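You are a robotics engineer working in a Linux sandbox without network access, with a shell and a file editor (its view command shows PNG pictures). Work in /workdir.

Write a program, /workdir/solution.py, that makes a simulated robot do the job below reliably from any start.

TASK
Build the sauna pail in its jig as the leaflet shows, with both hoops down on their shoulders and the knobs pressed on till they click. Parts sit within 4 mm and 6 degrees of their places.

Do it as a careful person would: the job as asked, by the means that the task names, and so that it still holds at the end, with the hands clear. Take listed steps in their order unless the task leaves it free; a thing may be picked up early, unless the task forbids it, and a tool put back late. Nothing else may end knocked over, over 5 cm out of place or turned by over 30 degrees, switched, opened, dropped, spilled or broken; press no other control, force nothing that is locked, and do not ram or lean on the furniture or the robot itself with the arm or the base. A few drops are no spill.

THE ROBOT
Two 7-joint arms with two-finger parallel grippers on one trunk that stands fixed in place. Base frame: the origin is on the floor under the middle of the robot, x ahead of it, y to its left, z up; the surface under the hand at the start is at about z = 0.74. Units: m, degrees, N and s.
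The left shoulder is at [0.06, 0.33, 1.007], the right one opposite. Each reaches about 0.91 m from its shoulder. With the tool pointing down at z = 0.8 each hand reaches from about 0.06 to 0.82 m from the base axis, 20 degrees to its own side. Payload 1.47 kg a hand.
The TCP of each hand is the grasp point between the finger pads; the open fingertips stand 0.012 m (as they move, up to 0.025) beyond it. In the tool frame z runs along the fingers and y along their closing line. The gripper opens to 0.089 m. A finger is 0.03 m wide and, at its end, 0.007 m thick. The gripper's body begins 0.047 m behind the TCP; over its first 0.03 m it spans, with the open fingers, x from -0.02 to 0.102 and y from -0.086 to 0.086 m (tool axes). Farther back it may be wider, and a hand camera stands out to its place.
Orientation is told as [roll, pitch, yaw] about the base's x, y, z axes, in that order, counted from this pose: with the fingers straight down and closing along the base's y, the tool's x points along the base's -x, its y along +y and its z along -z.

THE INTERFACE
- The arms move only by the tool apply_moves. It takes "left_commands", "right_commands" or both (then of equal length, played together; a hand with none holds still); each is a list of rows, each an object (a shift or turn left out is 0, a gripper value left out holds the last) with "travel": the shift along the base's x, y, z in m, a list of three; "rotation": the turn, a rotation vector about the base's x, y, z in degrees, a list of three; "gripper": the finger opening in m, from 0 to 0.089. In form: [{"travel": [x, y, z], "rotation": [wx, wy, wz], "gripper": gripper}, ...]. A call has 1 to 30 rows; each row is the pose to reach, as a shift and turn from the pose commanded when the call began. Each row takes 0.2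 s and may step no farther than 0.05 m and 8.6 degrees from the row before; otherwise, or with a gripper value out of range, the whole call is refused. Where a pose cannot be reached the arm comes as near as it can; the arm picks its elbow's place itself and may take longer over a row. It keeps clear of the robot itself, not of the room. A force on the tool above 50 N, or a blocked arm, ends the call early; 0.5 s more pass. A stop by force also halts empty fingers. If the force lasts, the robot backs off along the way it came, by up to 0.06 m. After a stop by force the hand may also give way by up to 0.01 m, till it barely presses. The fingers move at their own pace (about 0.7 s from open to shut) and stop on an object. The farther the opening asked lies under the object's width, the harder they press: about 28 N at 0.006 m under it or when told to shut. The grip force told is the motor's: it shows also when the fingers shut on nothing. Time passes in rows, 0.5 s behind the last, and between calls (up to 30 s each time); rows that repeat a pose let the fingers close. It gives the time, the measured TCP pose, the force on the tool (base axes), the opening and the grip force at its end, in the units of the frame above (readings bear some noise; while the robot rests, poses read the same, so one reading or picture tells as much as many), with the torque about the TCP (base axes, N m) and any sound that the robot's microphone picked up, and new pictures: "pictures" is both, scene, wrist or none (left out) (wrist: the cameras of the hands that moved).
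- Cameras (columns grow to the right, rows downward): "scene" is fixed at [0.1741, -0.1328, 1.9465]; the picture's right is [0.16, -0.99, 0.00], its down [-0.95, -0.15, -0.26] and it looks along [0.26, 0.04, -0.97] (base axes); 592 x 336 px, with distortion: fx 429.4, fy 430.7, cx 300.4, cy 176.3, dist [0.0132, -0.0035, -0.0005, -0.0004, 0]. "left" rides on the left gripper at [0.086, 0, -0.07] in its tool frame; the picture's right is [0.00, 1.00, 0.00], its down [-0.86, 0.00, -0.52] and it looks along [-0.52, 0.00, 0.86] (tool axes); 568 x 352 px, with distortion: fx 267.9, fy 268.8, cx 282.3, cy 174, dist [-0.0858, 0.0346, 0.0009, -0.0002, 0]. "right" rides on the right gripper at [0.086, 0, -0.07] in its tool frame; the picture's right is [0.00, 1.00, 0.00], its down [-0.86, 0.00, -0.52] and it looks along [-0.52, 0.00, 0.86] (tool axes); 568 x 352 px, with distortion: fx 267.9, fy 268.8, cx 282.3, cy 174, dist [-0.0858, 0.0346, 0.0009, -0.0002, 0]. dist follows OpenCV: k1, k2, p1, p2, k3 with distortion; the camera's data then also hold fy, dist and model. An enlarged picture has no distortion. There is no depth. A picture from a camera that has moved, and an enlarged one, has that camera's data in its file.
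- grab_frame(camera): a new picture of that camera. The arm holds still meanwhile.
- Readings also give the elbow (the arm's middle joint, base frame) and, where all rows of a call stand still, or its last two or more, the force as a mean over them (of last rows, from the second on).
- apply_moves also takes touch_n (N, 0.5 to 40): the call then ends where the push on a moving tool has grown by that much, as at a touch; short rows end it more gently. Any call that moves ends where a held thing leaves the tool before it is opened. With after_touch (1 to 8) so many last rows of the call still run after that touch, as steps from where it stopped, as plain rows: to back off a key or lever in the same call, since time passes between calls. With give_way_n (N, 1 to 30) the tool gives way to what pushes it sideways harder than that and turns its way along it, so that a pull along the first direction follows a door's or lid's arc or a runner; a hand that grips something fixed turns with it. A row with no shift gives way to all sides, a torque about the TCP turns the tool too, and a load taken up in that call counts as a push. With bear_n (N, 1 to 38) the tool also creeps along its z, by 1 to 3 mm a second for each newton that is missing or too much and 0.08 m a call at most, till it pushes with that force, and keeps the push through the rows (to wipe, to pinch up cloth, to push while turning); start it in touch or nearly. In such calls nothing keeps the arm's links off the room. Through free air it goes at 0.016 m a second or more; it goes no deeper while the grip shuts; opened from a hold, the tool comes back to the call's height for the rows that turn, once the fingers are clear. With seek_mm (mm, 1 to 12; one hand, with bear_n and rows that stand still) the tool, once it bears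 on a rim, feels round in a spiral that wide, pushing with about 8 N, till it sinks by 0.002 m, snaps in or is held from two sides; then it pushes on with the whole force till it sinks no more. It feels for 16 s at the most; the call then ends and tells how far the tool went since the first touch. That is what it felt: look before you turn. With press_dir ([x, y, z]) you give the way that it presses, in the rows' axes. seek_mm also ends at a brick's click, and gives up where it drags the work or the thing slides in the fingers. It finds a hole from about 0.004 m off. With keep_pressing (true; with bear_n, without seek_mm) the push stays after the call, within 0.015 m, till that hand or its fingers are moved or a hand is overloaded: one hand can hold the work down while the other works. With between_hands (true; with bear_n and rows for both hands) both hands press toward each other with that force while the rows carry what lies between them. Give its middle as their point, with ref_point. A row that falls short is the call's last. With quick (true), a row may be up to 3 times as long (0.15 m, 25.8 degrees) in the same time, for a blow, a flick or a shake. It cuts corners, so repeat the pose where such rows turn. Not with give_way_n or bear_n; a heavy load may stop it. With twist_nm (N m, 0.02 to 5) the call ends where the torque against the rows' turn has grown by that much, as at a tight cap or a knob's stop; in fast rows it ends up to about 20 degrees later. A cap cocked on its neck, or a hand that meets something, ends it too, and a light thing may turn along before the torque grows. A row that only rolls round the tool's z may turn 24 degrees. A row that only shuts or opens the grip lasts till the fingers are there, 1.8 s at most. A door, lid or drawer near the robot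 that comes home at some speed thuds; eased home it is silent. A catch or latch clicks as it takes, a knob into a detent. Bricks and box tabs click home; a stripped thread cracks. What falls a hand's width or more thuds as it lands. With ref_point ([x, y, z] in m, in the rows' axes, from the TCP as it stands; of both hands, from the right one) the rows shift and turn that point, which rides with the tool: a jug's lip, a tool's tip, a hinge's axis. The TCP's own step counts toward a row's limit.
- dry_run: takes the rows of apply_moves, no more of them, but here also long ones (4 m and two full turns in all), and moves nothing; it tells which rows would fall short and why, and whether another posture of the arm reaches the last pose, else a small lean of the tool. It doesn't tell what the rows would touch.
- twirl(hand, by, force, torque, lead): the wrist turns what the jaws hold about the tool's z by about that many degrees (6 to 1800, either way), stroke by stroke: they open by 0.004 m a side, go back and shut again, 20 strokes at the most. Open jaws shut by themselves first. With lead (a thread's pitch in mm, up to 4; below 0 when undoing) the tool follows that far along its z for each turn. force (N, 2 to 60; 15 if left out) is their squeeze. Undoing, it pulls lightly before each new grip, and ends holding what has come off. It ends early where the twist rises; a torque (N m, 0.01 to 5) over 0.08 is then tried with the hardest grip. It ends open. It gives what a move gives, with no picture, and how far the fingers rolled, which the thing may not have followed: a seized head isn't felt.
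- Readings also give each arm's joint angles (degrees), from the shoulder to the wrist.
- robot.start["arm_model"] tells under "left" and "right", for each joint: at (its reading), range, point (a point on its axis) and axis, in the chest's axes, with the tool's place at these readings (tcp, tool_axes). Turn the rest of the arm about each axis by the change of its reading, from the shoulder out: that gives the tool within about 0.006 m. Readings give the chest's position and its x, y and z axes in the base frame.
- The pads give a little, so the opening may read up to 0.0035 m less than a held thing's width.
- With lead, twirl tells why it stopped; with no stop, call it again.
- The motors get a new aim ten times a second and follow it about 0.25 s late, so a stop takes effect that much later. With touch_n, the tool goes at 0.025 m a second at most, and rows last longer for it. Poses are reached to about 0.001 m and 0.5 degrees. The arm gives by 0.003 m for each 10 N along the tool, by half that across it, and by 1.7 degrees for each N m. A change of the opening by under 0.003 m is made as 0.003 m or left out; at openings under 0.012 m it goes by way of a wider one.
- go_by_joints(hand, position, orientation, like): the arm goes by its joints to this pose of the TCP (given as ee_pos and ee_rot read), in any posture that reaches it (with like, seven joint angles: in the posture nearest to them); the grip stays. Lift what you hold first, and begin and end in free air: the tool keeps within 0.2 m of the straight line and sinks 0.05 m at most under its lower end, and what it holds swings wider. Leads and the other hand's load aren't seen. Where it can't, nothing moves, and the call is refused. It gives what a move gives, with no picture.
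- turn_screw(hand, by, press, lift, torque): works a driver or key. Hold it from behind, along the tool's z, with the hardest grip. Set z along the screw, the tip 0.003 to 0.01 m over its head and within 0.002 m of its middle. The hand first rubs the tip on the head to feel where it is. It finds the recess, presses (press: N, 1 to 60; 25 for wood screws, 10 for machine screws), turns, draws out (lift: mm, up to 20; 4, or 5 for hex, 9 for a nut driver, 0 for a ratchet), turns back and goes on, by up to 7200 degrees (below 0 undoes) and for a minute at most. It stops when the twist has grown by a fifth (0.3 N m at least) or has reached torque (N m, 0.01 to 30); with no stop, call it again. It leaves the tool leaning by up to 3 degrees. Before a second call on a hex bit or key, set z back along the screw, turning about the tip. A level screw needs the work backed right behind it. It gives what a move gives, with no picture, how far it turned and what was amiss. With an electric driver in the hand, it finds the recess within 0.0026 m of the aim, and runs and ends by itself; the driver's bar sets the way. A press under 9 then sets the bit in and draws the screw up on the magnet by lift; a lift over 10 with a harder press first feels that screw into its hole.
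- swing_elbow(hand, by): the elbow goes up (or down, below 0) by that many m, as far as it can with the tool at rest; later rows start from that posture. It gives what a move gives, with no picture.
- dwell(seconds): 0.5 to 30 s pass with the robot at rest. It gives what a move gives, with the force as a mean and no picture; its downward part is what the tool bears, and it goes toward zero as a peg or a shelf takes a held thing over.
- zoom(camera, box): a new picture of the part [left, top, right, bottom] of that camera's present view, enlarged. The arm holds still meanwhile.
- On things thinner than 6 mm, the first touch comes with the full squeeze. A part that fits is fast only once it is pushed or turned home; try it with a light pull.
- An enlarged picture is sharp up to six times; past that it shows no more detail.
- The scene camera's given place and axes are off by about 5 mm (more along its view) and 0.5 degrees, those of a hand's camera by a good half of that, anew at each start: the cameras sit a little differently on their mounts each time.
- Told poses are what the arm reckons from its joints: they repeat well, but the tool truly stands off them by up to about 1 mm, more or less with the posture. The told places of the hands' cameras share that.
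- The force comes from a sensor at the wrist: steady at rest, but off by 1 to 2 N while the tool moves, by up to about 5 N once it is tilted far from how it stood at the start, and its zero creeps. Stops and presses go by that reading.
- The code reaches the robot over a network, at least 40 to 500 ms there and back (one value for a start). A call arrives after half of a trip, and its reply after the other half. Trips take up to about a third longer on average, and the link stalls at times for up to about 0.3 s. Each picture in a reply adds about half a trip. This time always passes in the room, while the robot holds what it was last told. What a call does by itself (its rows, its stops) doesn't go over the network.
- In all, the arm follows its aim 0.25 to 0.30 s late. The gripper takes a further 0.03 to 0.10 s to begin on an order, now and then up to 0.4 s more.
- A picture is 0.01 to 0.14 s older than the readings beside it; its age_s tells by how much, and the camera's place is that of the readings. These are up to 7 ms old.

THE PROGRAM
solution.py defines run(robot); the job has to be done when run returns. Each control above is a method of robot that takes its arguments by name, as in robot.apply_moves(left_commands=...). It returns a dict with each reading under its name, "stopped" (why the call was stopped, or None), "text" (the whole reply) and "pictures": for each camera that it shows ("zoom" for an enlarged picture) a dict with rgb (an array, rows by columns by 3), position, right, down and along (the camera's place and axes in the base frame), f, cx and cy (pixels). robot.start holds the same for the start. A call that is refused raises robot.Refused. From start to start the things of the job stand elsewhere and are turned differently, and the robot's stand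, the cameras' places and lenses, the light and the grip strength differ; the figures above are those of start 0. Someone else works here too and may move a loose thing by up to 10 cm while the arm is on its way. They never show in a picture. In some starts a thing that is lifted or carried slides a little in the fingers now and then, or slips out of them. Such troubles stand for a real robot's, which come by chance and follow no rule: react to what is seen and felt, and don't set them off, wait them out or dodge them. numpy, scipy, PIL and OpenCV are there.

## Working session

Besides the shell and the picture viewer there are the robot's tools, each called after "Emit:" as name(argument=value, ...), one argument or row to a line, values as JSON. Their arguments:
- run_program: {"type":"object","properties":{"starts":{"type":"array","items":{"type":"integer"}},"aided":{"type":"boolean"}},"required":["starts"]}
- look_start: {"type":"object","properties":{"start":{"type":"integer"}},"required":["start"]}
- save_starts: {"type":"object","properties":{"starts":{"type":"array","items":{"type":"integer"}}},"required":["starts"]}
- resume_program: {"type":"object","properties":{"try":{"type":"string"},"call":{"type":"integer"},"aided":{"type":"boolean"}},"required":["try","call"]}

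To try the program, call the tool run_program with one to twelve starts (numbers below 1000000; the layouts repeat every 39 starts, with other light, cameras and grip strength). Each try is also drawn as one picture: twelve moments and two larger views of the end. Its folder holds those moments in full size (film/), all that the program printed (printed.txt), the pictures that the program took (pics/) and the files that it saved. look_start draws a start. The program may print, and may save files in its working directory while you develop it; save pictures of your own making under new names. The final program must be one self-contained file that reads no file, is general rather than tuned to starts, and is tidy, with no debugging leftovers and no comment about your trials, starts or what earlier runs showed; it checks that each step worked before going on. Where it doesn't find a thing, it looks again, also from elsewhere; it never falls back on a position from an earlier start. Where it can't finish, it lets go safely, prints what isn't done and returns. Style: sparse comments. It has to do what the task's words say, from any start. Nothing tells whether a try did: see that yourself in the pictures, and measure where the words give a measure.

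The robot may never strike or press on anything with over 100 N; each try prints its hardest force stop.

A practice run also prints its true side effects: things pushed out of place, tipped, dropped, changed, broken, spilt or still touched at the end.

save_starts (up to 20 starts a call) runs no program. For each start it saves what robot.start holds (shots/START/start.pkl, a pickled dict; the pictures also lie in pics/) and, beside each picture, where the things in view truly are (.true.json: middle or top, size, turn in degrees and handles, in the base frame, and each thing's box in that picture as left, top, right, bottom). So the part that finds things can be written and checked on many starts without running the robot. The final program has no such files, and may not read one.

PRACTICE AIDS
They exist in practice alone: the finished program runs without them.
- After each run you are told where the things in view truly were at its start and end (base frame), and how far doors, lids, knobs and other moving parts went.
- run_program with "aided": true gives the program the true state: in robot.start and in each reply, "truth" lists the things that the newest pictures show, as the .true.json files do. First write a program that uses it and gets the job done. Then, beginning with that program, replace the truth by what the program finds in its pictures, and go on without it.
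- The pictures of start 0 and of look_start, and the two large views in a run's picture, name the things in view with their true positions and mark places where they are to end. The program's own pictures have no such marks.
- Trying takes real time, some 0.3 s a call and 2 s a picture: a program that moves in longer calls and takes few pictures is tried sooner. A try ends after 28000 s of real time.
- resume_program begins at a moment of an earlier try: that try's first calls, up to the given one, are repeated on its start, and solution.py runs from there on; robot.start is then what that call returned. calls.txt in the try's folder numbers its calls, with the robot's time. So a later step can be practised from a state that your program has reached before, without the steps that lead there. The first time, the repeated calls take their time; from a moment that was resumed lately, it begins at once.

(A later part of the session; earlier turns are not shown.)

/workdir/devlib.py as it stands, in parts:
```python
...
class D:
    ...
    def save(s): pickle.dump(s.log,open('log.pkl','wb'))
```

View /tmp/racks2.png

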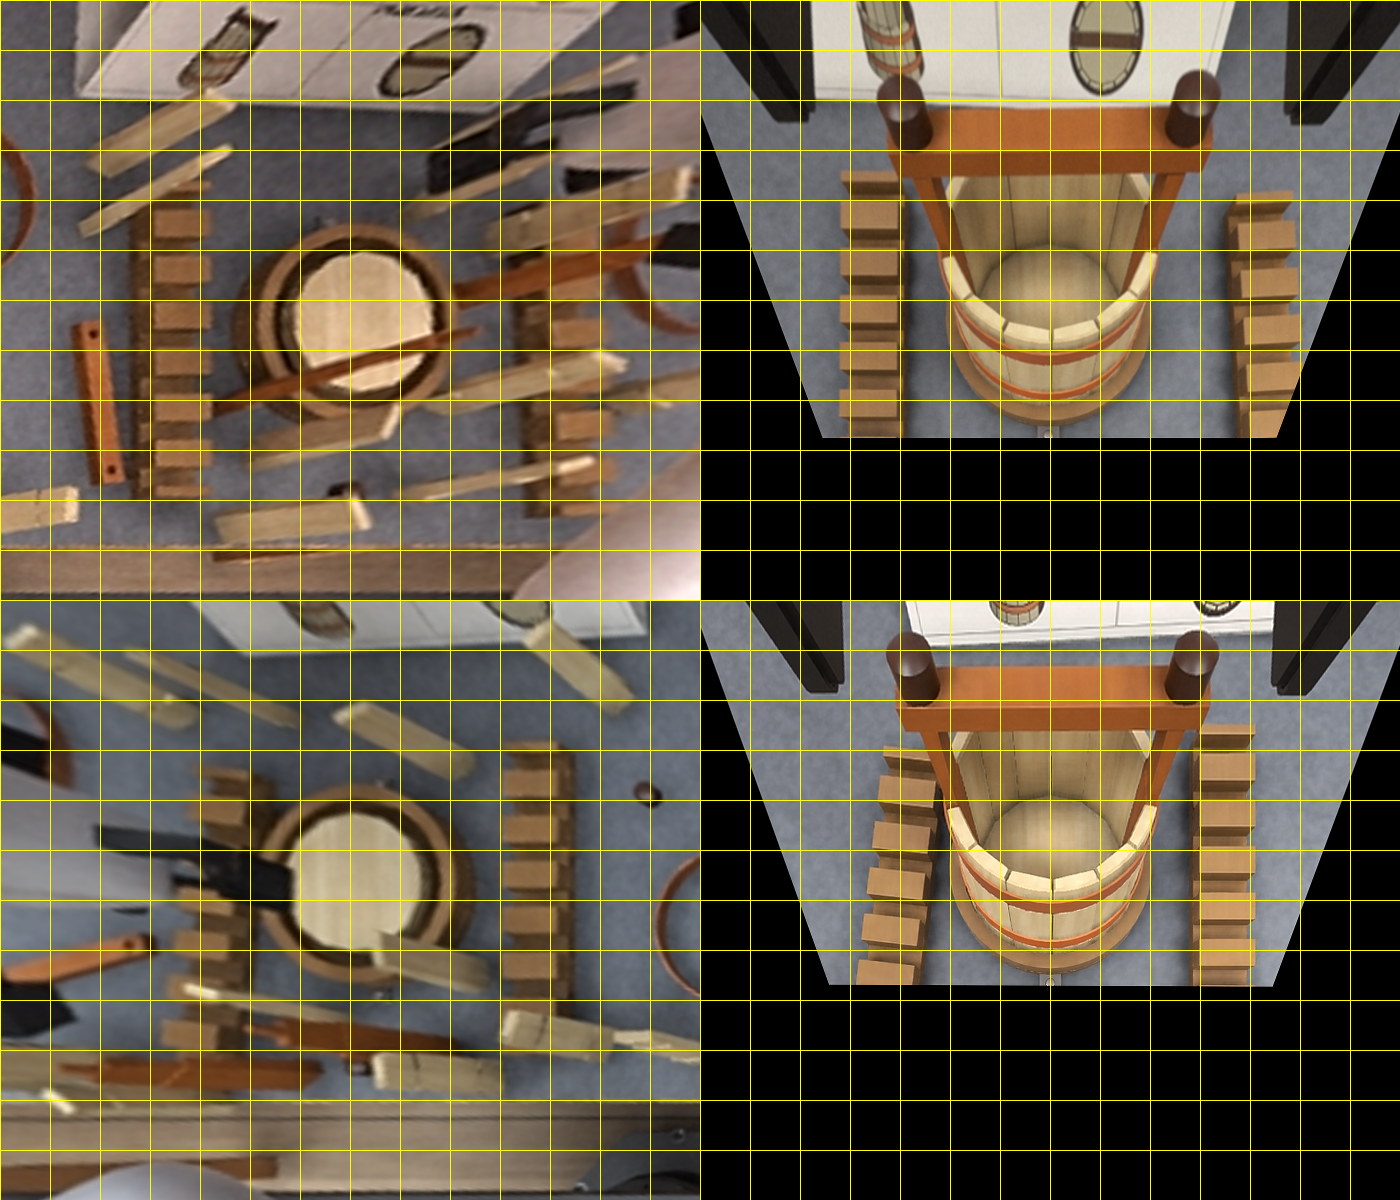

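Emit:
run_program(
  starts=[377,378,379,380,381,382,383],
)

```text
start 377: the program ran to its end; ended at 1363 s after 851 calls; force stops 0; side effects: none; picture: runs/056_start377/film.png
truly, at the start (base frame, m): tall brown stave middle [0.746, -0.246, 0.839], turned -157.0 degrees; short pale stave middle [0.442, -0.258, 0.802], turned 133.0 degrees; short pale stave middle [0.396, -0.137, 0.802], turned -26.0 degrees; short pale stave middle [0.567, -0.011, 0.802], turned 77.0 degrees; short pale stave middle [0.639, -0.013, 0.802], turned -109.0 degrees; short pale stave middle [0.706, -0.222, 0.757], turned -171.0 degrees; short pale stave middle [0.642, -0.363, 0.749], turned 159.0 degrees; tall brown stave middle [0.655, 0.093, 0.839], turned -90.0 degrees; short pale stave middle [0.387, 0.082, 0.802], turned 57.0 degrees; short pale stave middle [0.72, -0.058, 0.802], turned -88.0 degrees; short pale stave middle [0.581, 0.088, 0.802], turned -70.0 degrees; short pale stave middle [0.773, -0.131, 0.802], turned -176.0 degrees; short pale stave middle [0.492, 0.141, 0.802], turned -14.0 degrees; short pale stave middle [0.417, -0.191, 0.802], turned 72.0 degrees; wide copper hoop middle [0.729, 0.278, 0.748], turned 142.0 degrees; narrow copper hoop middle [0.623, -0.548, 0.748], turned -166.0 degrees
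truly, at the end (base frame, m): tall brown stave middle [0.581, -0.205, 0.849], turned -89.0 degrees; short pale stave middle [0.64, -0.177, 0.812], turned -38.0 degrees; short pale stave middle [0.613, -0.198, 0.812], turned -64.0 degrees; short pale stave middle [0.52, -0.084, 0.812], turned 142.0 degrees; short pale stave middle [0.653, -0.112, 0.812], turned 13.0 degrees; short pale stave middle [0.506, -0.114, 0.812], turned 168.0 degrees; short pale stave middle [0.507, -0.147, 0.812], turned -167.0 degrees; tall brown stave middle [0.579, -0.055, 0.849], turned 91.0 degrees; short pale stave middle [0.612, -0.062, 0.812], turned 65.0 degrees; short pale stave middle [0.548, -0.198, 0.812], turned -115.0 degrees; short pale stave middle [0.546, -0.062, 0.812], turned 116.0 degrees; short pale stave middle [0.521, -0.177, 0.812], turned -141.0 degrees; short pale stave middle [0.654, -0.146, 0.812], turned -13.0 degrees; short pale stave middle [0.638, -0.082, 0.812], turned 39.0 degrees; wide copper hoop middle [0.58, -0.13, 0.788], turned 133.0 degrees; narrow copper hoop middle [0.581, -0.13, 0.854], turned -146.0 degrees
The pail is built.

start 378: the program ran to its end; ended at 1424 s after 833 calls; force stops 0; side effects: none; picture: runs/056_start378/film.png
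truly, at the start (base frame, m): tall brown stave middle [0.667, -0.32, 0.776], turned 131.0 degrees; short pale stave middle [0.411, -0.28, 0.802], turned 23.0 degrees; short pale stave middle [0.742, -0.34, 0.783], turned -170.0 degrees; short pale stave middle [0.702, -0.295, 0.802], turned -170.0 degrees; short pale stave middle [0.374, -0.218, 0.802], turned 20.0 degrees; short pale stave middle [0.424, -0.421, 0.802], turned -143.0 degrees; short pale stave middle [0.466, -0.069, 0.802], turned 169.0 degrees; tall brown stave middle [0.623, -0.075, 0.839], turned 129.0 degrees; short pale stave middle [0.528, -0.298, 0.802], turned -95.0 degrees; short pale stave middle [0.373, 0.195, 0.802], turned -100.0 degrees; short pale stave middle [0.376, 0.244, 0.802], turned -3.0 degrees; short pale stave middle [0.355, -0.114, 0.802], turned 91.0 degrees; short pale stave middle [0.372, 0.069, 0.802], turned 175.0 degrees; short pale stave middle [0.675, -0.138, 0.802], turned -43.0 degrees; wide copper hoop middle [0.576, 0.233, 0.748], turned 70.0 degrees; narrow copper hoop middle [0.475, -0.639, 0.748], turned -133.0 degrees
truly, at the end (base frame, m): tall brown stave middle [0.53, -0.255, 0.849], turned -90.0 degrees; short pale stave middle [0.604, -0.197, 0.812], turned -13.0 degrees; short pale stave middle [0.456, -0.195, 0.812], turned -169.0 degrees; short pale stave middle [0.497, -0.248, 0.812], turned -115.0 degrees; short pale stave middle [0.589, -0.133, 0.812], turned 39.0 degrees; short pale stave middle [0.498, -0.112, 0.812], turned 115.0 degrees; short pale stave middle [0.471, -0.228, 0.812], turned -140.0 degrees; tall brown stave middle [0.531, -0.105, 0.849], turned 89.0 degrees; short pale stave middle [0.457, -0.162, 0.812], turned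 166.0 degrees; short pale stave middle [0.604, -0.163, 0.812], turned 13.0 degrees; short pale stave middle [0.589, -0.227, 0.812], turned -39.0 degrees; short pale stave middle [0.564, -0.112, 0.812], turned 64.0 degrees; short pale stave middle [0.563, -0.248, 0.812], turned -64.0 degrees; short pale stave middle [0.472, -0.132, 0.812], turned 141.0 degrees; wide copper hoop middle [0.53, -0.179, 0.788], turned 19.0 degrees; narrow copper hoop middle [0.53, -0.179, 0.854], turned -38.0 degrees
The pail is built.

start 379: the program ran to its end; ended at 1297 s after 776 calls; force stops 0; side effects: none; picture: runs/056_start379/film.png
truly, at the start (base frame, m): tall brown stave middle [0.556, -0.264, 0.839], turned -46.0 degrees; short pale stave middle [0.405, -0.108, 0.802], turned 45.0 degrees; short pale stave middle [0.395, -0.494, 0.802], turned -101.0 degrees; short pale stave middle [0.386, 0.003, 0.802], turned -51.0 degrees; short pale stave middle [0.464, -0.162, 0.802], turned 118.0 degrees; short pale stave middle [0.332, 0.066, 0.802], turned 15.0 degrees; short pale stave middle [0.38, -0.439, 0.802], turned 102.0 degrees; tall brown stave middle [0.658, -0.056, 0.839], turned 24.0 degrees; short pale stave middle [0.711, -0.049, 0.802], turned 159.0 degrees; short pale stave middle [0.705, 0.133, 0.802], turned 101.0 degrees; short pale stave middle [0.391, 0.276, 0.802], turned -179.0 degrees; short pale stave middle [0.681, 0.076, 0.802], turned 152.0 degrees; short pale stave middle [0.371, 0.164, 0.814], turned -8.0 degrees; short pale stave middle [0.464, 0.404, 0.802], turned -163.0 degrees; wide copper hoop middle [0.644, 0.35, 0.748], turned 162.0 degrees; narrow copper hoop middle [0.664, -0.41, 0.748], turned 21.0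 degrees
truly, at the end (base frame, m): tall brown stave middle [0.53, 0.045, 0.849], turned 90.0 degrees; short pale stave middle [0.497, 0.038, 0.812], turned 116.0 degrees; short pale stave middle [0.604, -0.046, 0.812], turned -13.0 degrees; short pale stave middle [0.588, -0.078, 0.812], turned -39.0 degrees; short pale stave middle [0.472, -0.077, 0.812], turned -141.0 degrees; short pale stave middle [0.563, 0.038, 0.812], turned 65.0 degrees; short pale stave middle [0.589, 0.018, 0.812], turned 38.0 degrees; tall brown stave middle [0.53, -0.106, 0.849], turned -89.0 degrees; short pale stave middle [0.457, -0.048, 0.812], turned -167.0 degrees; short pale stave middle [0.456, -0.014, 0.812], turned 167.0 degrees; short pale stave middle [0.604, -0.012, 0.812], turned 13.0 degrees; short pale stave middle [0.471, 0.017, 0.812], turned 142.0 degrees; short pale stave middle [0.562, -0.099, 0.812], turned -64.0 degrees; short pale stave middle [0.497, -0.098, 0.812], turned -115.0 degrees; wide copper hoop middle [0.53, -0.03, 0.788], turned -122.0 degrees; narrow copper hoop middle [0.53, -0.03, 0.854], turned 31.0 degrees
The pail is built.

start 380: the program ran to its end; ended at 1644 s after 966 calls; force stops 0; side effects: none; picture: runs/056_start380/film.png
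truly, at the start (base frame, m): tall brown stave middle [0.602, -0.262, 0.839], turned 134.0 degrees; short pale stave middle [0.672, 0.0, 0.802], turned 106.0 degrees; short pale stave middle [0.391, -0.43, 0.802], turned 67.0 degrees; short pale stave middle [0.347, -0.339, 0.802], turned 127.0 degrees; short pale stave middle [0.474, 0.075, 0.802], turned -178.0 degrees; short pale stave middle [0.362, -0.04, 0.802], turned -79.0 degrees; short pale stave middle [0.391, -0.237, 0.802], turned -142.0 degrees; tall brown stave middle [0.378, 0.069, 0.839], turned -132.0 degrees; short pale stave middle [0.606, 0.145, 0.814], turned 0.0 degrees; short pale stave middle [0.697, 0.136, 0.802], turned 136.0 degrees; short pale stave middle [0.601, 0.07, 0.802], turned 120.0 degrees; short pale stave middle [0.668, 0.076, 0.802], turned -162.0 degrees; short pale stave middle [0.367, 0.376, 0.802], turned -157.0 degrees; short pale stave middle [0.391, -0.115, 0.802], turned 46.0 degrees; wide copper hoop middle [0.658, 0.324, 0.748], turned -142.0 degrees; narrow copper hoop middle [0.58, -0.475, 0.748], turned -96.0 degrees
truly, at the end (base frame, m): tall brown stave middle [0.531, -0.105, 0.849], turned -89.0 degrees; short pale stave middle [0.456, -0.047, 0.812], turned -166.0 degrees; short pale stave middle [0.603, -0.047, 0.812], turned -12.0 degrees; short pale stave middle [0.563, 0.038, 0.813], turned 65.0 degrees; short pale stave middle [0.456, -0.013, 0.812], turned 168.0 degrees; short pale stave middle [0.564, -0.098, 0.812], turned -64.0 degrees; short pale stave middle [0.589, -0.077, 0.812], turned -38.0 degrees; tall brown stave middle [0.531, 0.045, 0.849], turned 90.0 degrees; short pale stave middle [0.498, -0.099, 0.812], turned -115.0 degrees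; short pale stave middle [0.498, 0.038, 0.812], turned 115.0 degrees; short pale stave middle [0.471, 0.018, 0.812], turned 142.0 degrees; short pale stave middle [0.471, -0.078, 0.812], turned -140.0 degrees; short pale stave middle [0.589, 0.018, 0.812], turned 39.0 degrees; short pale stave middle [0.603, -0.014, 0.812], turned 13.0 degrees; wide copper hoop middle [0.53, -0.03, 0.788], turned 52.0 degrees; narrow copper hoop middle [0.53, -0.03, 0.854], turned 4.0 degrees
Looking again: stopped (left hand): the held thing left the tool; the commanded pose is now the measured one.
The pail is built.

start 381: the program ran to its end; ended at 1548 s after 873 calls; force stops 0; side effects: none; picture: runs/056_start381/film.png
truly, at the start (base frame, m): tall brown stave middle [0.48, -0.246, 0.839], turned -39.0 degrees; short pale stave middle [0.559, 0.106, 0.802], turned -118.0 degrees; short pale stave middle [0.589, -0.23, 0.802], turned -56.0 degrees; short pale stave middle [0.247, -0.215, 0.802], turned -58.0 degrees; short pale stave middle [0.249, 0.046, 0.802], turned -77.0 degrees; short pale stave middle [0.265, -0.376, 0.802], turned 100.0 degrees; short pale stave middle [0.403, -0.214, 0.802], turned -133.0 degrees; tall brown stave middle [0.592, -0.039, 0.839], turned -149.0 degrees; short pale stave middle [0.323, -0.04, 0.802], turned 161.0 degrees; short pale stave middle [0.603, 0.187, 0.802], turned -153.0 degrees; short pale stave middle [0.295, -0.101, 0.749], turned 8.0 degrees; short pale stave middle [0.355, 0.246, 0.802], turned 119.0 degrees; short pale stave middle [0.323, 0.109, 0.802], turned -105.0 degrees; short pale stave middle [0.242, 0.278, 0.802], turned -21.0 degrees; wide copper hoop middle [0.536, 0.373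, 0.748], turned 24.0 degrees; narrow copper hoop middle [0.401, -0.448, 0.748], turned 86.0 degrees
truly, at the end (base frame, m): tall brown stave middle [0.43, 0.095, 0.849], turned 91.0 degrees; short pale stave middle [0.503, 0.004, 0.812], turned -13.0 degrees; short pale stave middle [0.398, -0.049, 0.812], turned -115.0 degrees; short pale stave middle [0.463, -0.049, 0.812], turned -64.0 degrees; short pale stave middle [0.489, 0.068, 0.812], turned 39.0 degrees; short pale stave middle [0.463, 0.088, 0.812], turned 65.0 degrees; short pale stave middle [0.372, -0.029, 0.812], turned -141.0 degrees; tall brown stave middle [0.431, -0.056, 0.849], turned -89.0 degrees; short pale stave middle [0.489, -0.028, 0.812], turned -38.0 degrees; short pale stave middle [0.398, 0.088, 0.812], turned 116.0 degrees; short pale stave middle [0.356, 0.003, 0.812], turned -167.0 degrees; short pale stave middle [0.371, 0.067, 0.812], turned 141.0 degrees; short pale stave middle [0.503, 0.037, 0.812], turned 13.0 degrees; short pale stave middle [0.356, 0.037, 0.812], turned 167.0 degrees; wide copper hoop middle [0.429, 0.02, 0.788], turned -139.0 degrees; narrow copper hoop middle [0.43, 0.02, 0.854], turned -136.0 degrees
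The pail is built.

start 382: the program ran to its end; ended at 1466 s after 770 calls; force stops 0; side effects: none; picture: runs/056_start382/film.png
truly, at the start (base frame, m): tall brown stave middle [0.676, -0.14, 0.839], turned 126.0 degrees; short pale stave middle [0.423, -0.37, 0.802], turned -86.0 degrees; short pale stave middle [0.49, -0.449, 0.802], turned 44.0 degrees; short pale stave middle [0.463, -0.506, 0.802], turned 145.0 degrees; short pale stave middle [0.337, -0.047, 0.802], turned 97.0 degrees; short pale stave middle [0.695, -0.212, 0.802], turned 65.0 degrees; short pale stave middle [0.352, -0.515, 0.802], turned -23.0 degrees; tall brown stave middle [0.658, -0.081, 0.839], turned 83.0 degrees; short pale stave middle [0.359, 0.168, 0.802], turned 88.0 degrees; short pale stave middle [0.358, 0.224, 0.802], turned 50.0 degrees; short pale stave middle [0.645, 0.12, 0.802], turned -29.0 degrees; short pale stave middle [0.401, -0.057, 0.802], turned -121.0 degrees; short pale stave middle [0.382, -0.14, 0.802], turned -96.0 degrees; short pale stave middle [0.531, 0.11, 0.802], turned 28.0 degrees; wide copper hoop middle [0.658, 0.312, 0.748], turned 32.0 degrees; narrow copper hoop middle [0.628, -0.55, 0.748], turned -170.0 degrees
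truly, at the end (base frame, m): tall brown stave middle [0.53, -0.205, 0.849], turned -90.0 degrees; short pale stave middle [0.471, -0.083, 0.812], turned 142.0 degrees; short pale stave middle [0.497, -0.062, 0.812], turned 116.0 degrees; short pale stave middle [0.497, -0.198, 0.812], turned -114.0 degrees; short pale stave middle [0.563, -0.062, 0.813], turned 65.0 degrees; short pale stave middle [0.456, -0.113, 0.812], turned 167.0 degrees; short pale stave middle [0.563, -0.198, 0.812], turned -64.0 degrees; tall brown stave middle [0.53, -0.055, 0.85], turned 91.0 degrees; short pale stave middle [0.589, -0.177, 0.812], turned -38.0 degrees; short pale stave middle [0.589, -0.083, 0.812], turned 39.0 degrees; short pale stave middle [0.456, -0.146, 0.812], turned -167.0 degrees; short pale stave middle [0.603, -0.147, 0.812], turned -12.0 degrees; short pale stave middle [0.603, -0.112, 0.812], turned 13.0 degrees; short pale stave middle [0.471, -0.178, 0.812], turned -141.0 degrees; wide copper hoop middle [0.53, -0.13, 0.788], turned -34.0 degrees; narrow copper hoop middle [0.53, -0.129, 0.854], turned -94.0 degrees
The pail is built.

start 383: the program ran to its end; ended at 1453 s after 820 calls; force stops 0; side effects: none; picture: runs/056_start383/film.png
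truly, at the start (base frame, m): tall brown stave middle [0.286, -0.348, 0.839], turned -89.0 degrees; short pale stave middle [0.607, -0.162, 0.802], turned 172.0 degrees; short pale stave middle [0.264, -0.432, 0.802], turned 53.0 degrees; short pale stave middle [0.563, -0.101, 0.802], turned -94.0 degrees; short pale stave middle [0.379, -0.235, 0.802], turned -168.0 degrees; short pale stave middle [0.465, -0.408, 0.761], turned 111.0 degrees; tall brown stave middle [0.266, 0.19, 0.839], turned -167.0 degrees; short pale stave middle [0.594, -0.228, 0.802], turned 114.0 degrees; short pale stave middle [0.491, -0.045, 0.778], turned 30.0 degrees; short pale stave middle [0.264, -0.088, 0.802], turned 100.0 degrees; short pale stave middle [0.592, 0.045, 0.802], turned -1.0 degrees; short pale stave middle [0.227, 0.177, 0.802], turned 178.0 degrees; short pale stave middle [0.279, -0.235, 0.802], turned -150.0 degrees; wide copper hoop middle [0.491, 0.302, 0.748], turned 32.0 degrees; narrow copper hoop middle [0.494, -0.505, 0.748], turned -20.0 degrees; pail handle bar middle [0.332, 0.172, 0.747], turned -86.0 degrees
truly, at the end (base frame, m): tall brown stave middle [0.431, -0.205, 0.85], turned -89.0 degrees; short pale stave middle [0.399, -0.199, 0.812], turned -115.0 degrees; short pale stave middle [0.49, -0.177, 0.812], turned -38.0 degrees; short pale stave middle [0.372, -0.083, 0.812], turned 141.0 degrees; short pale stave middle [0.356, -0.115, 0.812], turned 167.0 degrees; short pale stave middle [0.357, -0.149, 0.812], turned -167.0 degrees; short pale stave middle [0.463, -0.061, 0.812], turned 65.0 degrees; tall brown stave middle [0.43, -0.054, 0.849], turned 90.0 degrees; short pale stave middle [0.504, -0.146, 0.812], turned -12.0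 degrees; short pale stave middle [0.504, -0.112, 0.812], turned 14.0 degrees; short pale stave middle [0.489, -0.082, 0.812], turned 39.0 degrees; short pale stave middle [0.372, -0.179, 0.812], turned -140.0 degrees; short pale stave middle [0.464, -0.198, 0.813], turned -64.0 degrees; short pale stave middle [0.398, -0.062, 0.812], turned 116.0 degrees; wide copper hoop middle [0.43, -0.13, 0.789], turned -171.0 degrees; narrow copper hoop middle [0.431, -0.13, 0.854], turned 93.0 degrees
The pail is built.
```

```bash
cd /workdir && sed -i 's/\[-3:\]$/[-3:-2]/' ends.py && cat > ends1.py <<'E'
import sys,glob,os,re
from PIL import Image,ImageDraw
runs=sorted(d for p in sys.argv[1:] for d in glob.glob(f'runs/{p}_start*'))
out=Image.new('RGB',(1440,300*((len(runs)+2)//3)))
for i,r in enumerate(runs):
    f=sorted(glob.glob(r+'/pics/*.png'),key=lambda f:int(re.match(r'\d+',os.path.basename(f)).group()))[-3]
    im=Image.open(f).convert('RGB'); im.thumbnail((480,300)); im=im.rotate(180); ImageDraw.Draw(im).text((4,4),r[5:],fill=(255,255,0))
    out.paste(im,(i%3*480,i//3*300))
out.save('/tmp/ends.png')
E
python ends1.py 056
```

```text
(no output)
```

View /tmp/ends.png

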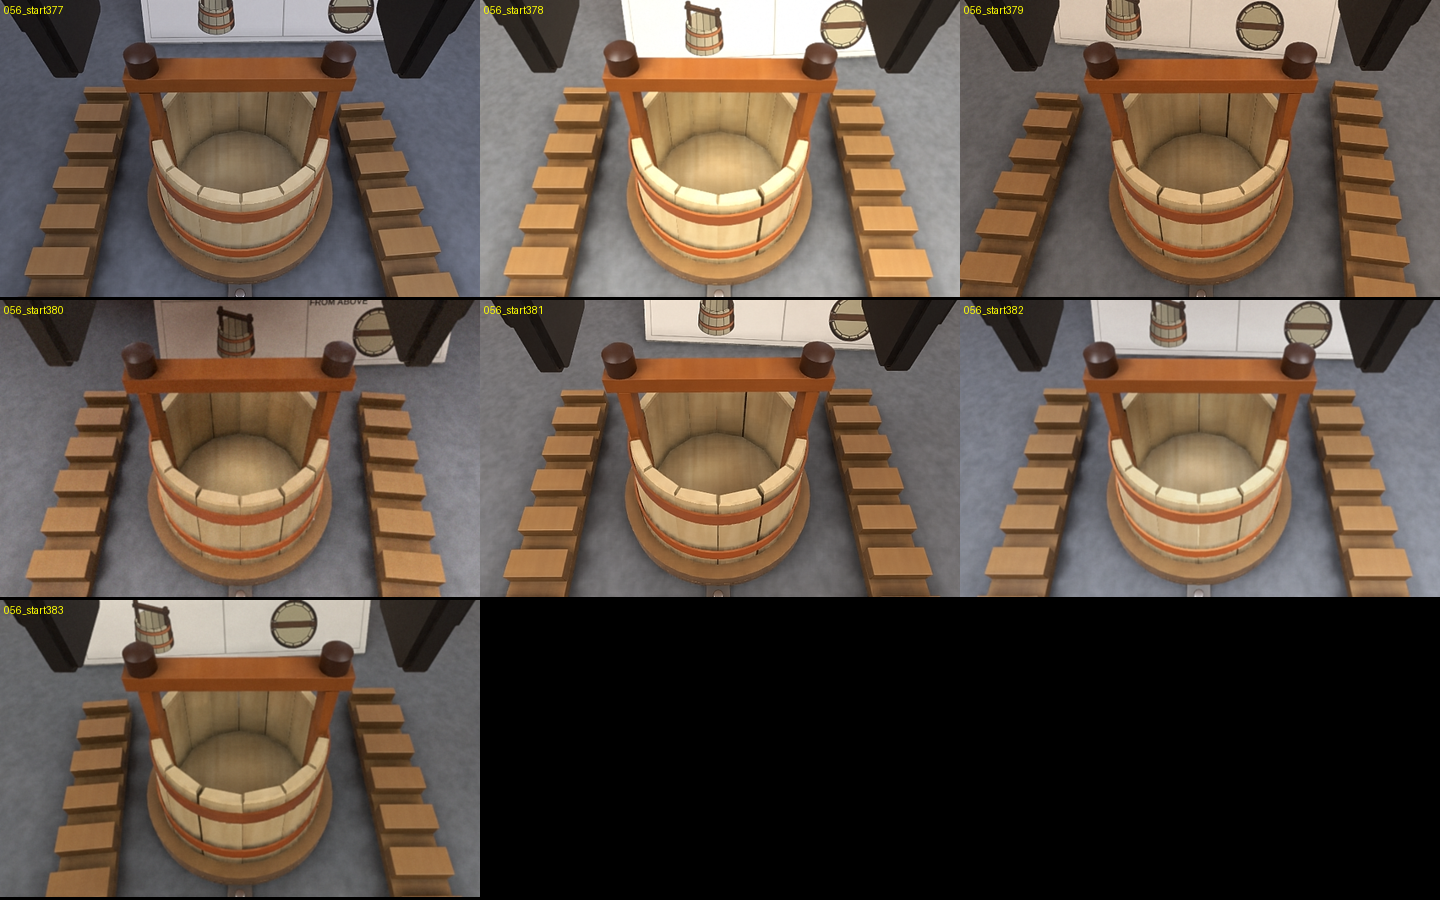

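Emit:
run_program(
  starts=[384,385,386,387,388,389],
)

```text
start 384: the program ran to its end; ended at 1828 s after 1076 calls; force stops 0; side effects: none; picture: runs/057_start384/film.png
truly, at the start (base frame, m): tall brown stave middle [0.599, -0.314, 0.839], turned -132.0 degrees; short pale stave middle [0.581, -0.132, 0.802], turned -55.0 degrees; short pale stave middle [0.298, -0.524, 0.802], turned 31.0 degrees; short pale stave middle [0.404, -0.198, 0.802], turned 67.0 degrees; short pale stave middle [0.548, -0.055, 0.802], turned 46.0 degrees; short pale stave middle [0.58, -0.379, 0.802], turned 20.0 degrees; short pale stave middle [0.507, -0.195, 0.802], turned -81.0 degrees; tall brown stave middle [0.679, 0.142, 0.756], turned -55.0 degrees; short pale stave middle [0.638, 0.203, 0.749], turned -108.0 degrees; short pale stave middle [0.604, 0.221, 0.802], turned -70.0 degrees; short pale stave middle [0.318, -0.032, 0.802], turned 39.0 degrees; short pale stave middle [0.293, -0.195, 0.802], turned -112.0 degrees; short pale stave middle [0.23, -0.019, 0.802], turned 174.0 degrees; short pale stave middle [0.349, 0.185, 0.802], turned -5.0 degrees; wide copper hoop middle [0.477, 0.28, 0.748], turned -91.0 degrees; narrow copper hoop middle [0.558, -0.497, 0.748], turned 179.0 degrees
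truly, at the end (base frame, m): tall brown stave middle [0.43, -0.005, 0.849], turned 89.0 degrees; short pale stave middle [0.398, -0.012, 0.812], turned 115.0 degrees; short pale stave middle [0.489, -0.032, 0.812], turned 39.0 degrees; short pale stave middle [0.357, -0.063, 0.812], turned 167.0 degrees; short pale stave middle [0.504, -0.062, 0.812], turned 14.0 degrees; short pale stave middle [0.504, -0.095, 0.812], turned -12.0 degrees; short pale stave middle [0.371, -0.033, 0.812], turned 141.0 degrees; tall brown stave middle [0.431, -0.156, 0.849], turned -90.0 degrees; short pale stave middle [0.356, -0.098, 0.812], turned -167.0 degrees; short pale stave middle [0.372, -0.128, 0.812], turned -141.0 degrees; short pale stave middle [0.489, -0.128, 0.812], turned -38.0 degrees; short pale stave middle [0.463, -0.148, 0.812], turned -64.0 degrees; short pale stave middle [0.463, -0.012, 0.812], turned 64.0 degrees; short pale stave middle [0.398, -0.148, 0.812], turned -116.0 degrees; wide copper hoop middle [0.43, -0.08, 0.788], turned 70.0 degrees; narrow copper hoop middle [0.43, -0.08, 0.854], turned -33.0 degrees
Looking again: something has turned up.
Looking again: a tall stave is gone.
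Looking again: the fingers missed a part.
The pail is built.

start 385: the program ran to its end; ended at 1697 s after 1048 calls; force stops 0; side effects: none; picture: runs/057_start385/film.png
truly, at the start (base frame, m): tall brown stave middle [0.525, -0.26, 0.839], turned 141.0 degrees; short pale stave middle [0.489, -0.156, 0.802], turned -89.0 degrees; short pale stave middle [0.437, -0.426, 0.802], turned 132.0 degrees; short pale stave middle [0.329, -0.086, 0.802], turned -52.0 degrees; short pale stave middle [0.644, -0.117, 0.802], turned 69.0 degrees; short pale stave middle [0.402, -0.261, 0.802], turned 8.0 degrees; short pale stave middle [0.408, -0.356, 0.802], turned 95.0 degrees; tall brown stave middle [0.586, 0.113, 0.839], turned -110.0 degrees; short pale stave middle [0.323, 0.237, 0.802], turned 59.0 degrees; short pale stave middle [0.29, 0.316, 0.802], turned -44.0 degrees; short pale stave middle [0.66, -0.072, 0.802], turned 110.0 degrees; short pale stave middle [0.356, 0.026, 0.802], turned 126.0 degrees; short pale stave middle [0.658, 0.064, 0.802], turned -8.0 degrees; short pale stave middle [0.299, 0.369, 0.802], turned 116.0 degrees; wide copper hoop middle [0.488, 0.298, 0.748], turned 86.0 degrees; narrow copper hoop middle [0.581, -0.434, 0.748], turned 70.0 degrees
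truly, at the end (base frame, m): tall brown stave middle [0.48, 0.045, 0.849], turned 90.0 degrees; short pale stave middle [0.407, -0.049, 0.812], turned -166.0 degrees; short pale stave middle [0.448, -0.099, 0.812], turned -115.0 degrees; short pale stave middle [0.513, -0.098, 0.812], turned -64.0 degrees; short pale stave middle [0.405, -0.015, 0.812], turned 168.0 degrees; short pale stave middle [0.422, -0.078, 0.812], turned -141.0 degrees; short pale stave middle [0.421, 0.018, 0.812], turned 142.0 degrees; tall brown stave middle [0.481, -0.106, 0.849], turned -89.0 degrees; short pale stave middle [0.513, 0.038, 0.812], turned 65.0 degrees; short pale stave middle [0.539, -0.077, 0.812], turned -38.0 degrees; short pale stave middle [0.554, -0.047, 0.812], turned -13.0 degrees; short pale stave middle [0.539, 0.017, 0.812], turned 39.0 degrees; short pale stave middle [0.448, 0.038, 0.812], turned 116.0 degrees; short pale stave middle [0.554, -0.013, 0.812], turned 13.0 degrees; wide copper hoop middle [0.479, -0.03, 0.788], turned 179.0 degrees; narrow copper hoop middle [0.48, -0.03, 0.854], turned -82.0 degrees
Looking again: stopped in row 6 (right hand): the held thing left the tool; the commanded pose is now the measured one.
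Looking again: stopped (right hand): the held thing left the tool; the commanded pose is now the measured one.
Looking again: a knob is gone.
The pail is built.

start 386: the program ran to its end; ended at 1384 s after 761 calls; force stops 0; side effects: none; picture: runs/057_start386/film.png
truly, at the start (base frame, m): tall brown stave middle [0.4, -0.204, 0.839], turned 155.0 degrees; short pale stave middle [0.476, 0.024, 0.802], turned -112.0 degrees; short pale stave middle [0.391, -0.436, 0.802], turned 137.0 degrees; short pale stave middle [0.62, -0.063, 0.802], turned -177.0 degrees; short pale stave middle [0.541, -0.14, 0.802], turned 86.0 degrees; short pale stave middle [0.232, -0.251, 0.802], turned -92.0 degrees; short pale stave middle [0.568, -0.313, 0.802], turned 126.0 degrees; tall brown stave middle [0.562, -0.053, 0.839], turned 107.0 degrees; short pale stave middle [0.281, 0.162, 0.802], turned -38.0 degrees; short pale stave middle [0.258, 0.301, 0.802], turned 150.0 degrees; short pale stave middle [0.268, -0.018, 0.802], turned -8.0 degrees; short pale stave middle [0.581, 0.03, 0.802], turned -47.0 degrees; short pale stave middle [0.279, -0.121, 0.802], turned -96.0 degrees; short pale stave middle [0.369, 0.28, 0.802], turned 25.0 degrees; wide copper hoop middle [0.604, 0.247, 0.748], turned -75.0 degrees; narrow copper hoop middle [0.58, -0.463, 0.748], turned -63.0 degrees
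truly, at the end (base frame, m): tall brown stave middle [0.431, -0.156, 0.849], turned -90.0 degrees; short pale stave middle [0.357, -0.063, 0.812], turned 167.0 degrees; short pale stave middle [0.505, -0.064, 0.812], turned 12.0 degrees; short pale stave middle [0.504, -0.098, 0.812], turned -13.0 degrees; short pale stave middle [0.372, -0.032, 0.812], turned 140.0 degrees; short pale stave middle [0.464, -0.148, 0.812], turned -64.0 degrees; short pale stave middle [0.49, -0.128, 0.812], turned -39.0 degrees; tall brown stave middle [0.433, -0.005, 0.849], turned 88.0 degrees; short pale stave middle [0.357, -0.097, 0.812], turned -167.0 degrees; short pale stave middle [0.398, -0.149, 0.812], turned -116.0 degrees; short pale stave middle [0.465, -0.013, 0.812], turned 63.0 degrees; short pale stave middle [0.4, -0.011, 0.812], turned 114.0 degrees; short pale stave middle [0.491, -0.034, 0.812], turned 37.0 degrees; short pale stave middle [0.372, -0.128, 0.812], turned -141.0 degrees; wide copper hoop middle [0.43, -0.08, 0.788], turned -38.0 degrees; narrow copper hoop middle [0.431, -0.08, 0.854], turned 6.0 degrees
The pail is built.

start 387: the program ran to its end; ended at 1667 s after 992 calls; force stops 0; side effects: none; picture: runs/057_start387/film.png
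truly, at the start (base frame, m): tall brown stave middle [0.623, -0.184, 0.839], turned 15.0 degrees; short pale stave middle [0.37, -0.512, 0.802], turned 80.0 degrees; short pale stave middle [0.595, 0.02, 0.749], turned 151.0 degrees; short pale stave middle [0.349, -0.456, 0.802], turned -150.0 degrees; short pale stave middle [0.697, -0.315, 0.802], turned -36.0 degrees; short pale stave middle [0.344, -0.001, 0.802], turned 155.0 degrees; short pale stave middle [0.358, -0.351, 0.802], turned 19.0 degrees; tall brown stave middle [0.666, -0.1, 0.839], turned -179.0 degrees; short pale stave middle [0.394, -0.078, 0.802], turned 179.0 degrees; short pale stave middle [0.661, 0.176, 0.802], turned 0.0 degrees; short pale stave middle [0.468, -0.191, 0.802], turned 64.0 degrees; short pale stave middle [0.687, -0.025, 0.802], turned -113.0 degrees; short pale stave middle [0.328, 0.06, 0.802], turned -66.0 degrees; short pale stave middle [0.608, 0.048, 0.802], turned -101.0 degrees; wide copper hoop middle [0.535, 0.248, 0.748], turned 1.0 degrees; narrow copper hoop middle [0.624, -0.442, 0.748], turned 1.0 degrees
truly, at the end (base frame, m): tall brown stave middle [0.53, -0.005, 0.85], turned 90.0 degrees; short pale stave middle [0.59, -0.127, 0.812], turned -37.0 degrees; short pale stave middle [0.455, -0.065, 0.812], turned 168.0 degrees; short pale stave middle [0.564, -0.148, 0.812], turned -63.0 degrees; short pale stave middle [0.47, -0.035, 0.812], turned 142.0 degrees; short pale stave middle [0.456, -0.098, 0.812], turned -166.0 degrees; short pale stave middle [0.588, -0.032, 0.812], turned 39.0 degrees; tall brown stave middle [0.53, -0.156, 0.85], turned -89.0 degrees; short pale stave middle [0.603, -0.062, 0.812], turned 14.0 degrees; short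 pale stave middle [0.472, -0.128, 0.812], turned -141.0 degrees; short pale stave middle [0.604, -0.096, 0.812], turned -12.0 degrees; short pale stave middle [0.497, -0.149, 0.812], turned -115.0 degrees; short pale stave middle [0.562, -0.012, 0.813], turned 65.0 degrees; short pale stave middle [0.496, -0.013, 0.812], turned 116.0 degrees; wide copper hoop middle [0.53, -0.08, 0.788], turned -100.0 degrees; narrow copper hoop middle [0.53, -0.08, 0.854], turned 82.0 degrees
Looking again: stopped (right hand): the held thing left the tool; the commanded pose is now the measured one.
The pail is built.

start 388: the program ran to its end; ended at 1310 s after 775 calls; force stops 0; side effects: none; picture: runs/057_start388/film.png
truly, at the start (base frame, m): tall brown stave middle [0.592, -0.242, 0.839], turned -148.0 degrees; short pale stave middle [0.367, -0.436, 0.802], turned 74.0 degrees; short pale stave middle [0.578, -0.136, 0.802], turned 163.0 degrees; short pale stave middle [0.367, -0.584, 0.802], turned 12.0 degrees; short pale stave middle [0.26, -0.61, 0.802], turned 9.0 degrees; short pale stave middle [0.274, -0.557, 0.802], turned 70.0 degrees; short pale stave middle [0.374, -0.293, 0.802], turned 69.0 degrees; tall brown stave middle [0.331, 0.132, 0.839], turned 22.0 degrees; short pale stave middle [0.501, -0.054, 0.802], turned 79.0 degrees; short pale stave middle [0.32, -0.061, 0.802], turned 121.0 degrees; short pale stave middle [0.342, 0.051, 0.802], turned 33.0 degrees; short pale stave middle [0.254, -0.167, 0.802], turned -166.0 degrees; wide copper hoop middle [0.524, 0.136, 0.748], turned 81.0 degrees; narrow copper hoop middle [0.575, -0.542, 0.748], turned 78.0 degrees; pail handle bar middle [0.325, 0.218, 0.747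], turned -178.0 degrees; handle knob middle [0.294, -0.224, 0.749], turned 112.0 degrees
truly, at the end (base frame, m): tall brown stave middle [0.43, -0.256, 0.849], turned -90.0 degrees; short pale stave middle [0.372, -0.228, 0.812], turned -141.0 degrees; short pale stave middle [0.398, -0.112, 0.812], turned 116.0 degrees; short pale stave middle [0.357, -0.164, 0.812], turned 167.0 degrees; short pale stave middle [0.489, -0.133, 0.812], turned 39.0 degrees; short pale stave middle [0.489, -0.228, 0.812], turned -39.0 degrees; short pale stave middle [0.372, -0.133, 0.812], turned 141.0 degrees; tall brown stave middle [0.43, -0.105, 0.849], turned 90.0 degrees; short pale stave middle [0.357, -0.197, 0.812], turned -167.0 degrees; short pale stave middle [0.504, -0.197, 0.812], turned -13.0 degrees; short pale stave middle [0.463, -0.248, 0.812], turned -64.0 degrees; short pale stave middle [0.398, -0.248, 0.812], turned -116.0 degrees; short pale stave middle [0.463, -0.112, 0.812], turned 65.0 degrees; short pale stave middle [0.504, -0.163, 0.812], turned 13.0 degrees; wide copper hoop middle [0.431, -0.181, 0.788], turned -73.0 degrees; narrow copper hoop middle [0.43, -0.18, 0.854], turned -179.0 degrees
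The pail is built.

start 389: the program ran to its end; ended at 2288 s after 1170 calls; force stops 0; side effects: stave on the floor; picture: runs/057_start389/film.png
truly, at the start (base frame, m): tall brown stave middle [0.589, -0.064, 0.839], turned -147.0 degrees; short pale stave middle [0.611, -0.054, 0.757], turned 23.0 degrees; short pale stave middle [0.647, 0.068, 0.802], turned 35.0 degrees; short pale stave middle [0.278, -0.13, 0.802], turned -71.0 degrees; short pale stave middle [0.307, 0.044, 0.802], turned 157.0 degrees; short pale stave middle [0.306, -0.249, 0.802], turned 151.0 degrees; short pale stave middle [0.286, -0.007, 0.749], turned 0.0 degrees; tall brown stave middle [0.329, 0.116, 0.839], turned 18.0 degrees; short pale stave middle [0.323, 0.397, 0.802], turned -134.0 degrees; short pale stave middle [0.278, 0.113, 0.802], turned -38.0 degrees; short pale stave middle [0.66, -0.072, 0.802], turned -143.0 degrees; short pale stave middle [0.509, 0.137, 0.802], turned -106.0 degrees; short pale stave middle [0.31, 0.3, 0.802], turned 125.0 degrees; short pale stave middle [0.403, 0.259, 0.802], turned -33.0 degrees; wide copper hoop middle [0.697, 0.336, 0.748], turned -174.0 degrees; narrow copper hoop middle [0.457, -0.423, 0.748], turned -2.0 degrees
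truly, at the end (base frame, m): tall brown stave middle [0.481, -0.056, 0.849], turned -89.0 degrees; short pale stave middle [0.422, -0.029, 0.813], turned -141.0 degrees; short pale stave middle [0.421, 0.067, 0.813], turned 141.0 degrees; short pale stave middle [0.514, -0.049, 0.812], turned -64.0 degrees; short pale stave middle [0.539, 0.067, 0.813], turned 38.0 degrees; short pale stave middle [0.539, -0.028, 0.813], turned -38.0 degrees; short pale stave middle [0.407, 0.037, 0.813], turned 168.0 degrees; tall brown stave middle [0.481, 0.096, 0.85], turned 90.0 degrees; short pale stave middle [0.554, 0.037, 0.813], turned 13.0 degrees; short pale stave middle [0.513, 0.089, 0.813], turned 64.0 degrees; short pale stave middle [0.449, -0.049, 0.812], turned -115.0 degrees; short pale stave middle [0.448, 0.089, 0.813], turned 116.0 degrees; short pale stave middle [0.349, 0.3, 0.006], turned -87.0 degrees; short pale stave middle [0.554, 0.003, 0.813], turned -13.0 degrees; wide copper hoop middle [0.697, 0.336, 0.748], turned -174.0 degrees; narrow copper hoop middle [0.457, -0.423, 0.748], turned -2.0 degrees
Looking again: stopped in row 7 (left hand): the held thing left the tool; the commanded pose is now the measured one.
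Looking again: no short stave is in sight.
Looking again: no short stave is in sight.
Looking again: no short stave is in sight.
Looking again: no short stave is in sight.
Looking again: no short stave is in sight.
Looking again: no short stave is in sight.
Not in place: short stave, wide hoop, narrow hoop, handle bar, knob, knob.
```

```bash
cd /workdir; cat runs/057_start389/printed.txt; ls runs/057_start389/film; head -5 runs/057_start389/calls.txt; cat dev.py; cat mk.sh; cat tx.py
```

```text
Looking again: stopped in row 7 (left hand): the held thing left the tool; the commanded pose is now the measured one.
Looking again: no short stave is in sight.
Looking again: no short stave is in sight.
Looking again: no short stave is in sight.
Looking again: no short stave is in sight.
Looking again: no short stave is in sight.
Looking again: no short stave is in sight.
Not in place: short stave, wide hoop, narrow hoop, handle bar, knob, knob.
00_0s.png
01_56s.png
02_109s.png
03_216s.png
04_342s.png
05_526s.png
06_824s.png
07_1016s.png
08_1250s.png
09_1552s.png
10_1912s.png
11_2288s.png
1 2.3 s go_by_joints
2 7.6 s go_by_joints
3 13.2 s go_by_joints
4 14.4 s dwell
5 14.6 s grab_frame


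import pickle,traceback,time
np.set_printoptions(suppress=True,legacy='1.25')
def _draw(view,k=1.5):
    im=cv2.resize(view.rgb,None,fx=k,fy=k,interpolation=cv2.INTER_CUBIC)
    for t in view.staged:
        i,o=visible_edges(t,view,500)
        if len(i)==0: continue
        uv=(view.project(put(t.T,t.solid.edge[i]))+0.5)*k-0.5
        for p,q in zip(uv,o): cv2.circle(im,(int(p[0]*16),int(p[1]*16)),13,(0,255,0) if q else (0,120,255),-1,cv2.LINE_AA,4)
    return im
_N=[0];_LOG=[];_CALLS=[0]
def _note(self,tag,view):
    _N[0]+=1;cv2.imwrite(f'n{_N[0]:03d}_{tag}.jpg',_draw(view)[...,::-1])
Looker.note=_note
def _state(b):
    S=b.scene;f=lambda ts:[(t.kind,t.T,t.quality,t.cover) for t in ts]
    return dict(fixtures=f(S.fixtures),built=f(S.built),loose=f(S.loose),outline=S.outline,seated=[t.seated for t in S.built],parked=set(b.parked),held=b.held and f([b.held]),
                cams={h:dict(c.__dict__,mounts=list(c.mounts[:40]),swatches=list(c.swatches)) for h,c in b.rig.cameras.items()})
class _Spy:
    def __init__(s,r): s.r=r;s.start=r.start;s.Refused=r.Refused;s.n=0;s.texts=[];s.truth=None
    def __getattr__(s,k):
        def f(**a):
            s.n+=1;o=getattr(s.r,k)(**a);s.texts.append((s.n,k,{x:y for x,y in a.items()},o['text']));s.truth=o.get('truth') or s.truth;return o
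        return f
RESUME=None;FAULT={}
def _fault(self,hand):
    k=self.held.kind;v=FAULT.get(k)
    if v and v.pop(0):
        self.rig.grip(hand,self.rig.opening(hand)+0.012);raise Mishap('injected drop of '+k)
Looker.fault=_fault
_KIND={'short pale stave':'short','tall brown stave':'tall','wide copper hoop':'wide','narrow copper hoop':'narrow','pail handle bar':'bar','handle knob':'knob'}
def _restore(b,st):
    def f(ts):
        out=[]
        for k,T,q,c in ts: t=Thing(k,T);t.quality,t.cover=q,c;out.append(t)
        return out
    S=b.scene;S.fixtures,S.built,S.loose,S.outline=f(st['fixtures']),f(st['built']),f(st['loose']),st['outline']
    for t,x in zip(S.built,st.get('seated',[True]*19)): t.seated=x
    b.parked=set(st['parked']);b.held=f(st['held'])[0] if st['held'] else None
    for h,c in b.rig.cameras.items(): c.__dict__.update(st['cams'][h])
    b.__dict__.update(st.get('extra',{}))
def run(robot):
    spy=_Spy(robot)
    if RESUME:
        D=pickle.load(open(f'/workdir/runs/{RESUME[0]}/marks.pkl','rb'));spy.start={**D['start'],**robot.start};spy.n=RESUME[1]
    b=Builder(spy);rig=b.rig;ov=rig.view;marks={}
    if RESUME: _restore(b,D['marks'][RESUME[1]])
    def view(name,picture):
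        _LOG.append(dict(cam=name,truth=spy.truth,pic={**picture,'rgb':cv2.imencode('.jpg',picture['rgb'],[cv2.IMWRITE_JPEG_QUALITY,95,cv2.IMWRITE_JPEG_SAMPLING_FACTOR,cv2.IMWRITE_JPEG_SAMPLING_FACTOR_444])[1]},n=spy.n,st={k:v for k,v in rig.now.items() if k not in('pictures','truth','text')},tag='',state=_state(b) if b.scene.outline is not None else None))
        return ov(name,picture)
    def mark(what=''):
        marks[spy.n]=_state(b);print(f'@{spy.n}',what,end=' ')
    rig.view=view;b.mark=mark
    import io,sys
    out=io.StringIO()
    try:
        with contextlib.redirect_stdout(out): MAIN(b)
    except Exception:
        print(traceback.format_exc()[-500:]);print(spy.texts[-1][3][:500])
    if spy.truth: spy.grab_frame(camera='scene');_LOG.append(dict(cam='scene',truth=spy.truth))
    open('dev.txt','w').write(out.getvalue())
    import re
    ls=[re.sub(r'^.*?Looking again: ','',l)[:45] for l in out.getvalue().splitlines() if 'Looking again' in l]
    print([(l,len(list(g))) for l,g in itertools.groupby(ls)][:8]);print(out.getvalue().splitlines()[-1][-150:])
    import resource;print('clock',rig.now['clock'],'cpu',round(time.process_time()),'MB',resource.getrusage(0).ru_maxrss//1024)
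    [pickle.dump(_LOG[i:i+250],open(f'log{i//250}.pkl','wb')) for i in range(0,len(_LOG),250)];pickle.dump(dict(start={k:v for k,v in spy.start.items() if k!='pictures'},marks=marks,texts=spy.texts),open('marks.pkl','wb'))
def MAIN(b):
    try: b.build()
    finally: b.finish()
cd /workdir; cat src/*.py dev.py $1 > solution.py; python -c "import solution"
import pickle,sys,glob,re
D=pickle.load(open(glob.glob(f'/workdir/runs/{sys.argv[1]}/marks.pkl')[0],'rb'))
for n,k,a,t in D['texts']:
    if int(sys.argv[2])<=n<=int(sys.argv[3]):
        h='left' if 'left_commands' in a or a.get('hand')=='left' else 'right' if 'right_commands' in a or a.get('hand')=='right' else (sys.argv[4] if len(sys.argv)>4 else 'left')
        rows=a.get(h+'_commands',[])
        s=' | '.join(l.replace(h+'_','') for l in t.splitlines() if (l.startswith(h) and 'joint' not in l and 'elbow' not in l) or not l.startswith(('left','right','chest','clock')))
        print(n,k,h,len(rows),[round(x*1000,1) for x in rows[-1]['travel']] if rows else '',{x:y for x,y in a.items() if 'comm' not in x and x not in('like','hand','position','orientation')},s[:int(sys.argv[5]) if len(sys.argv)>5 else 330])
```

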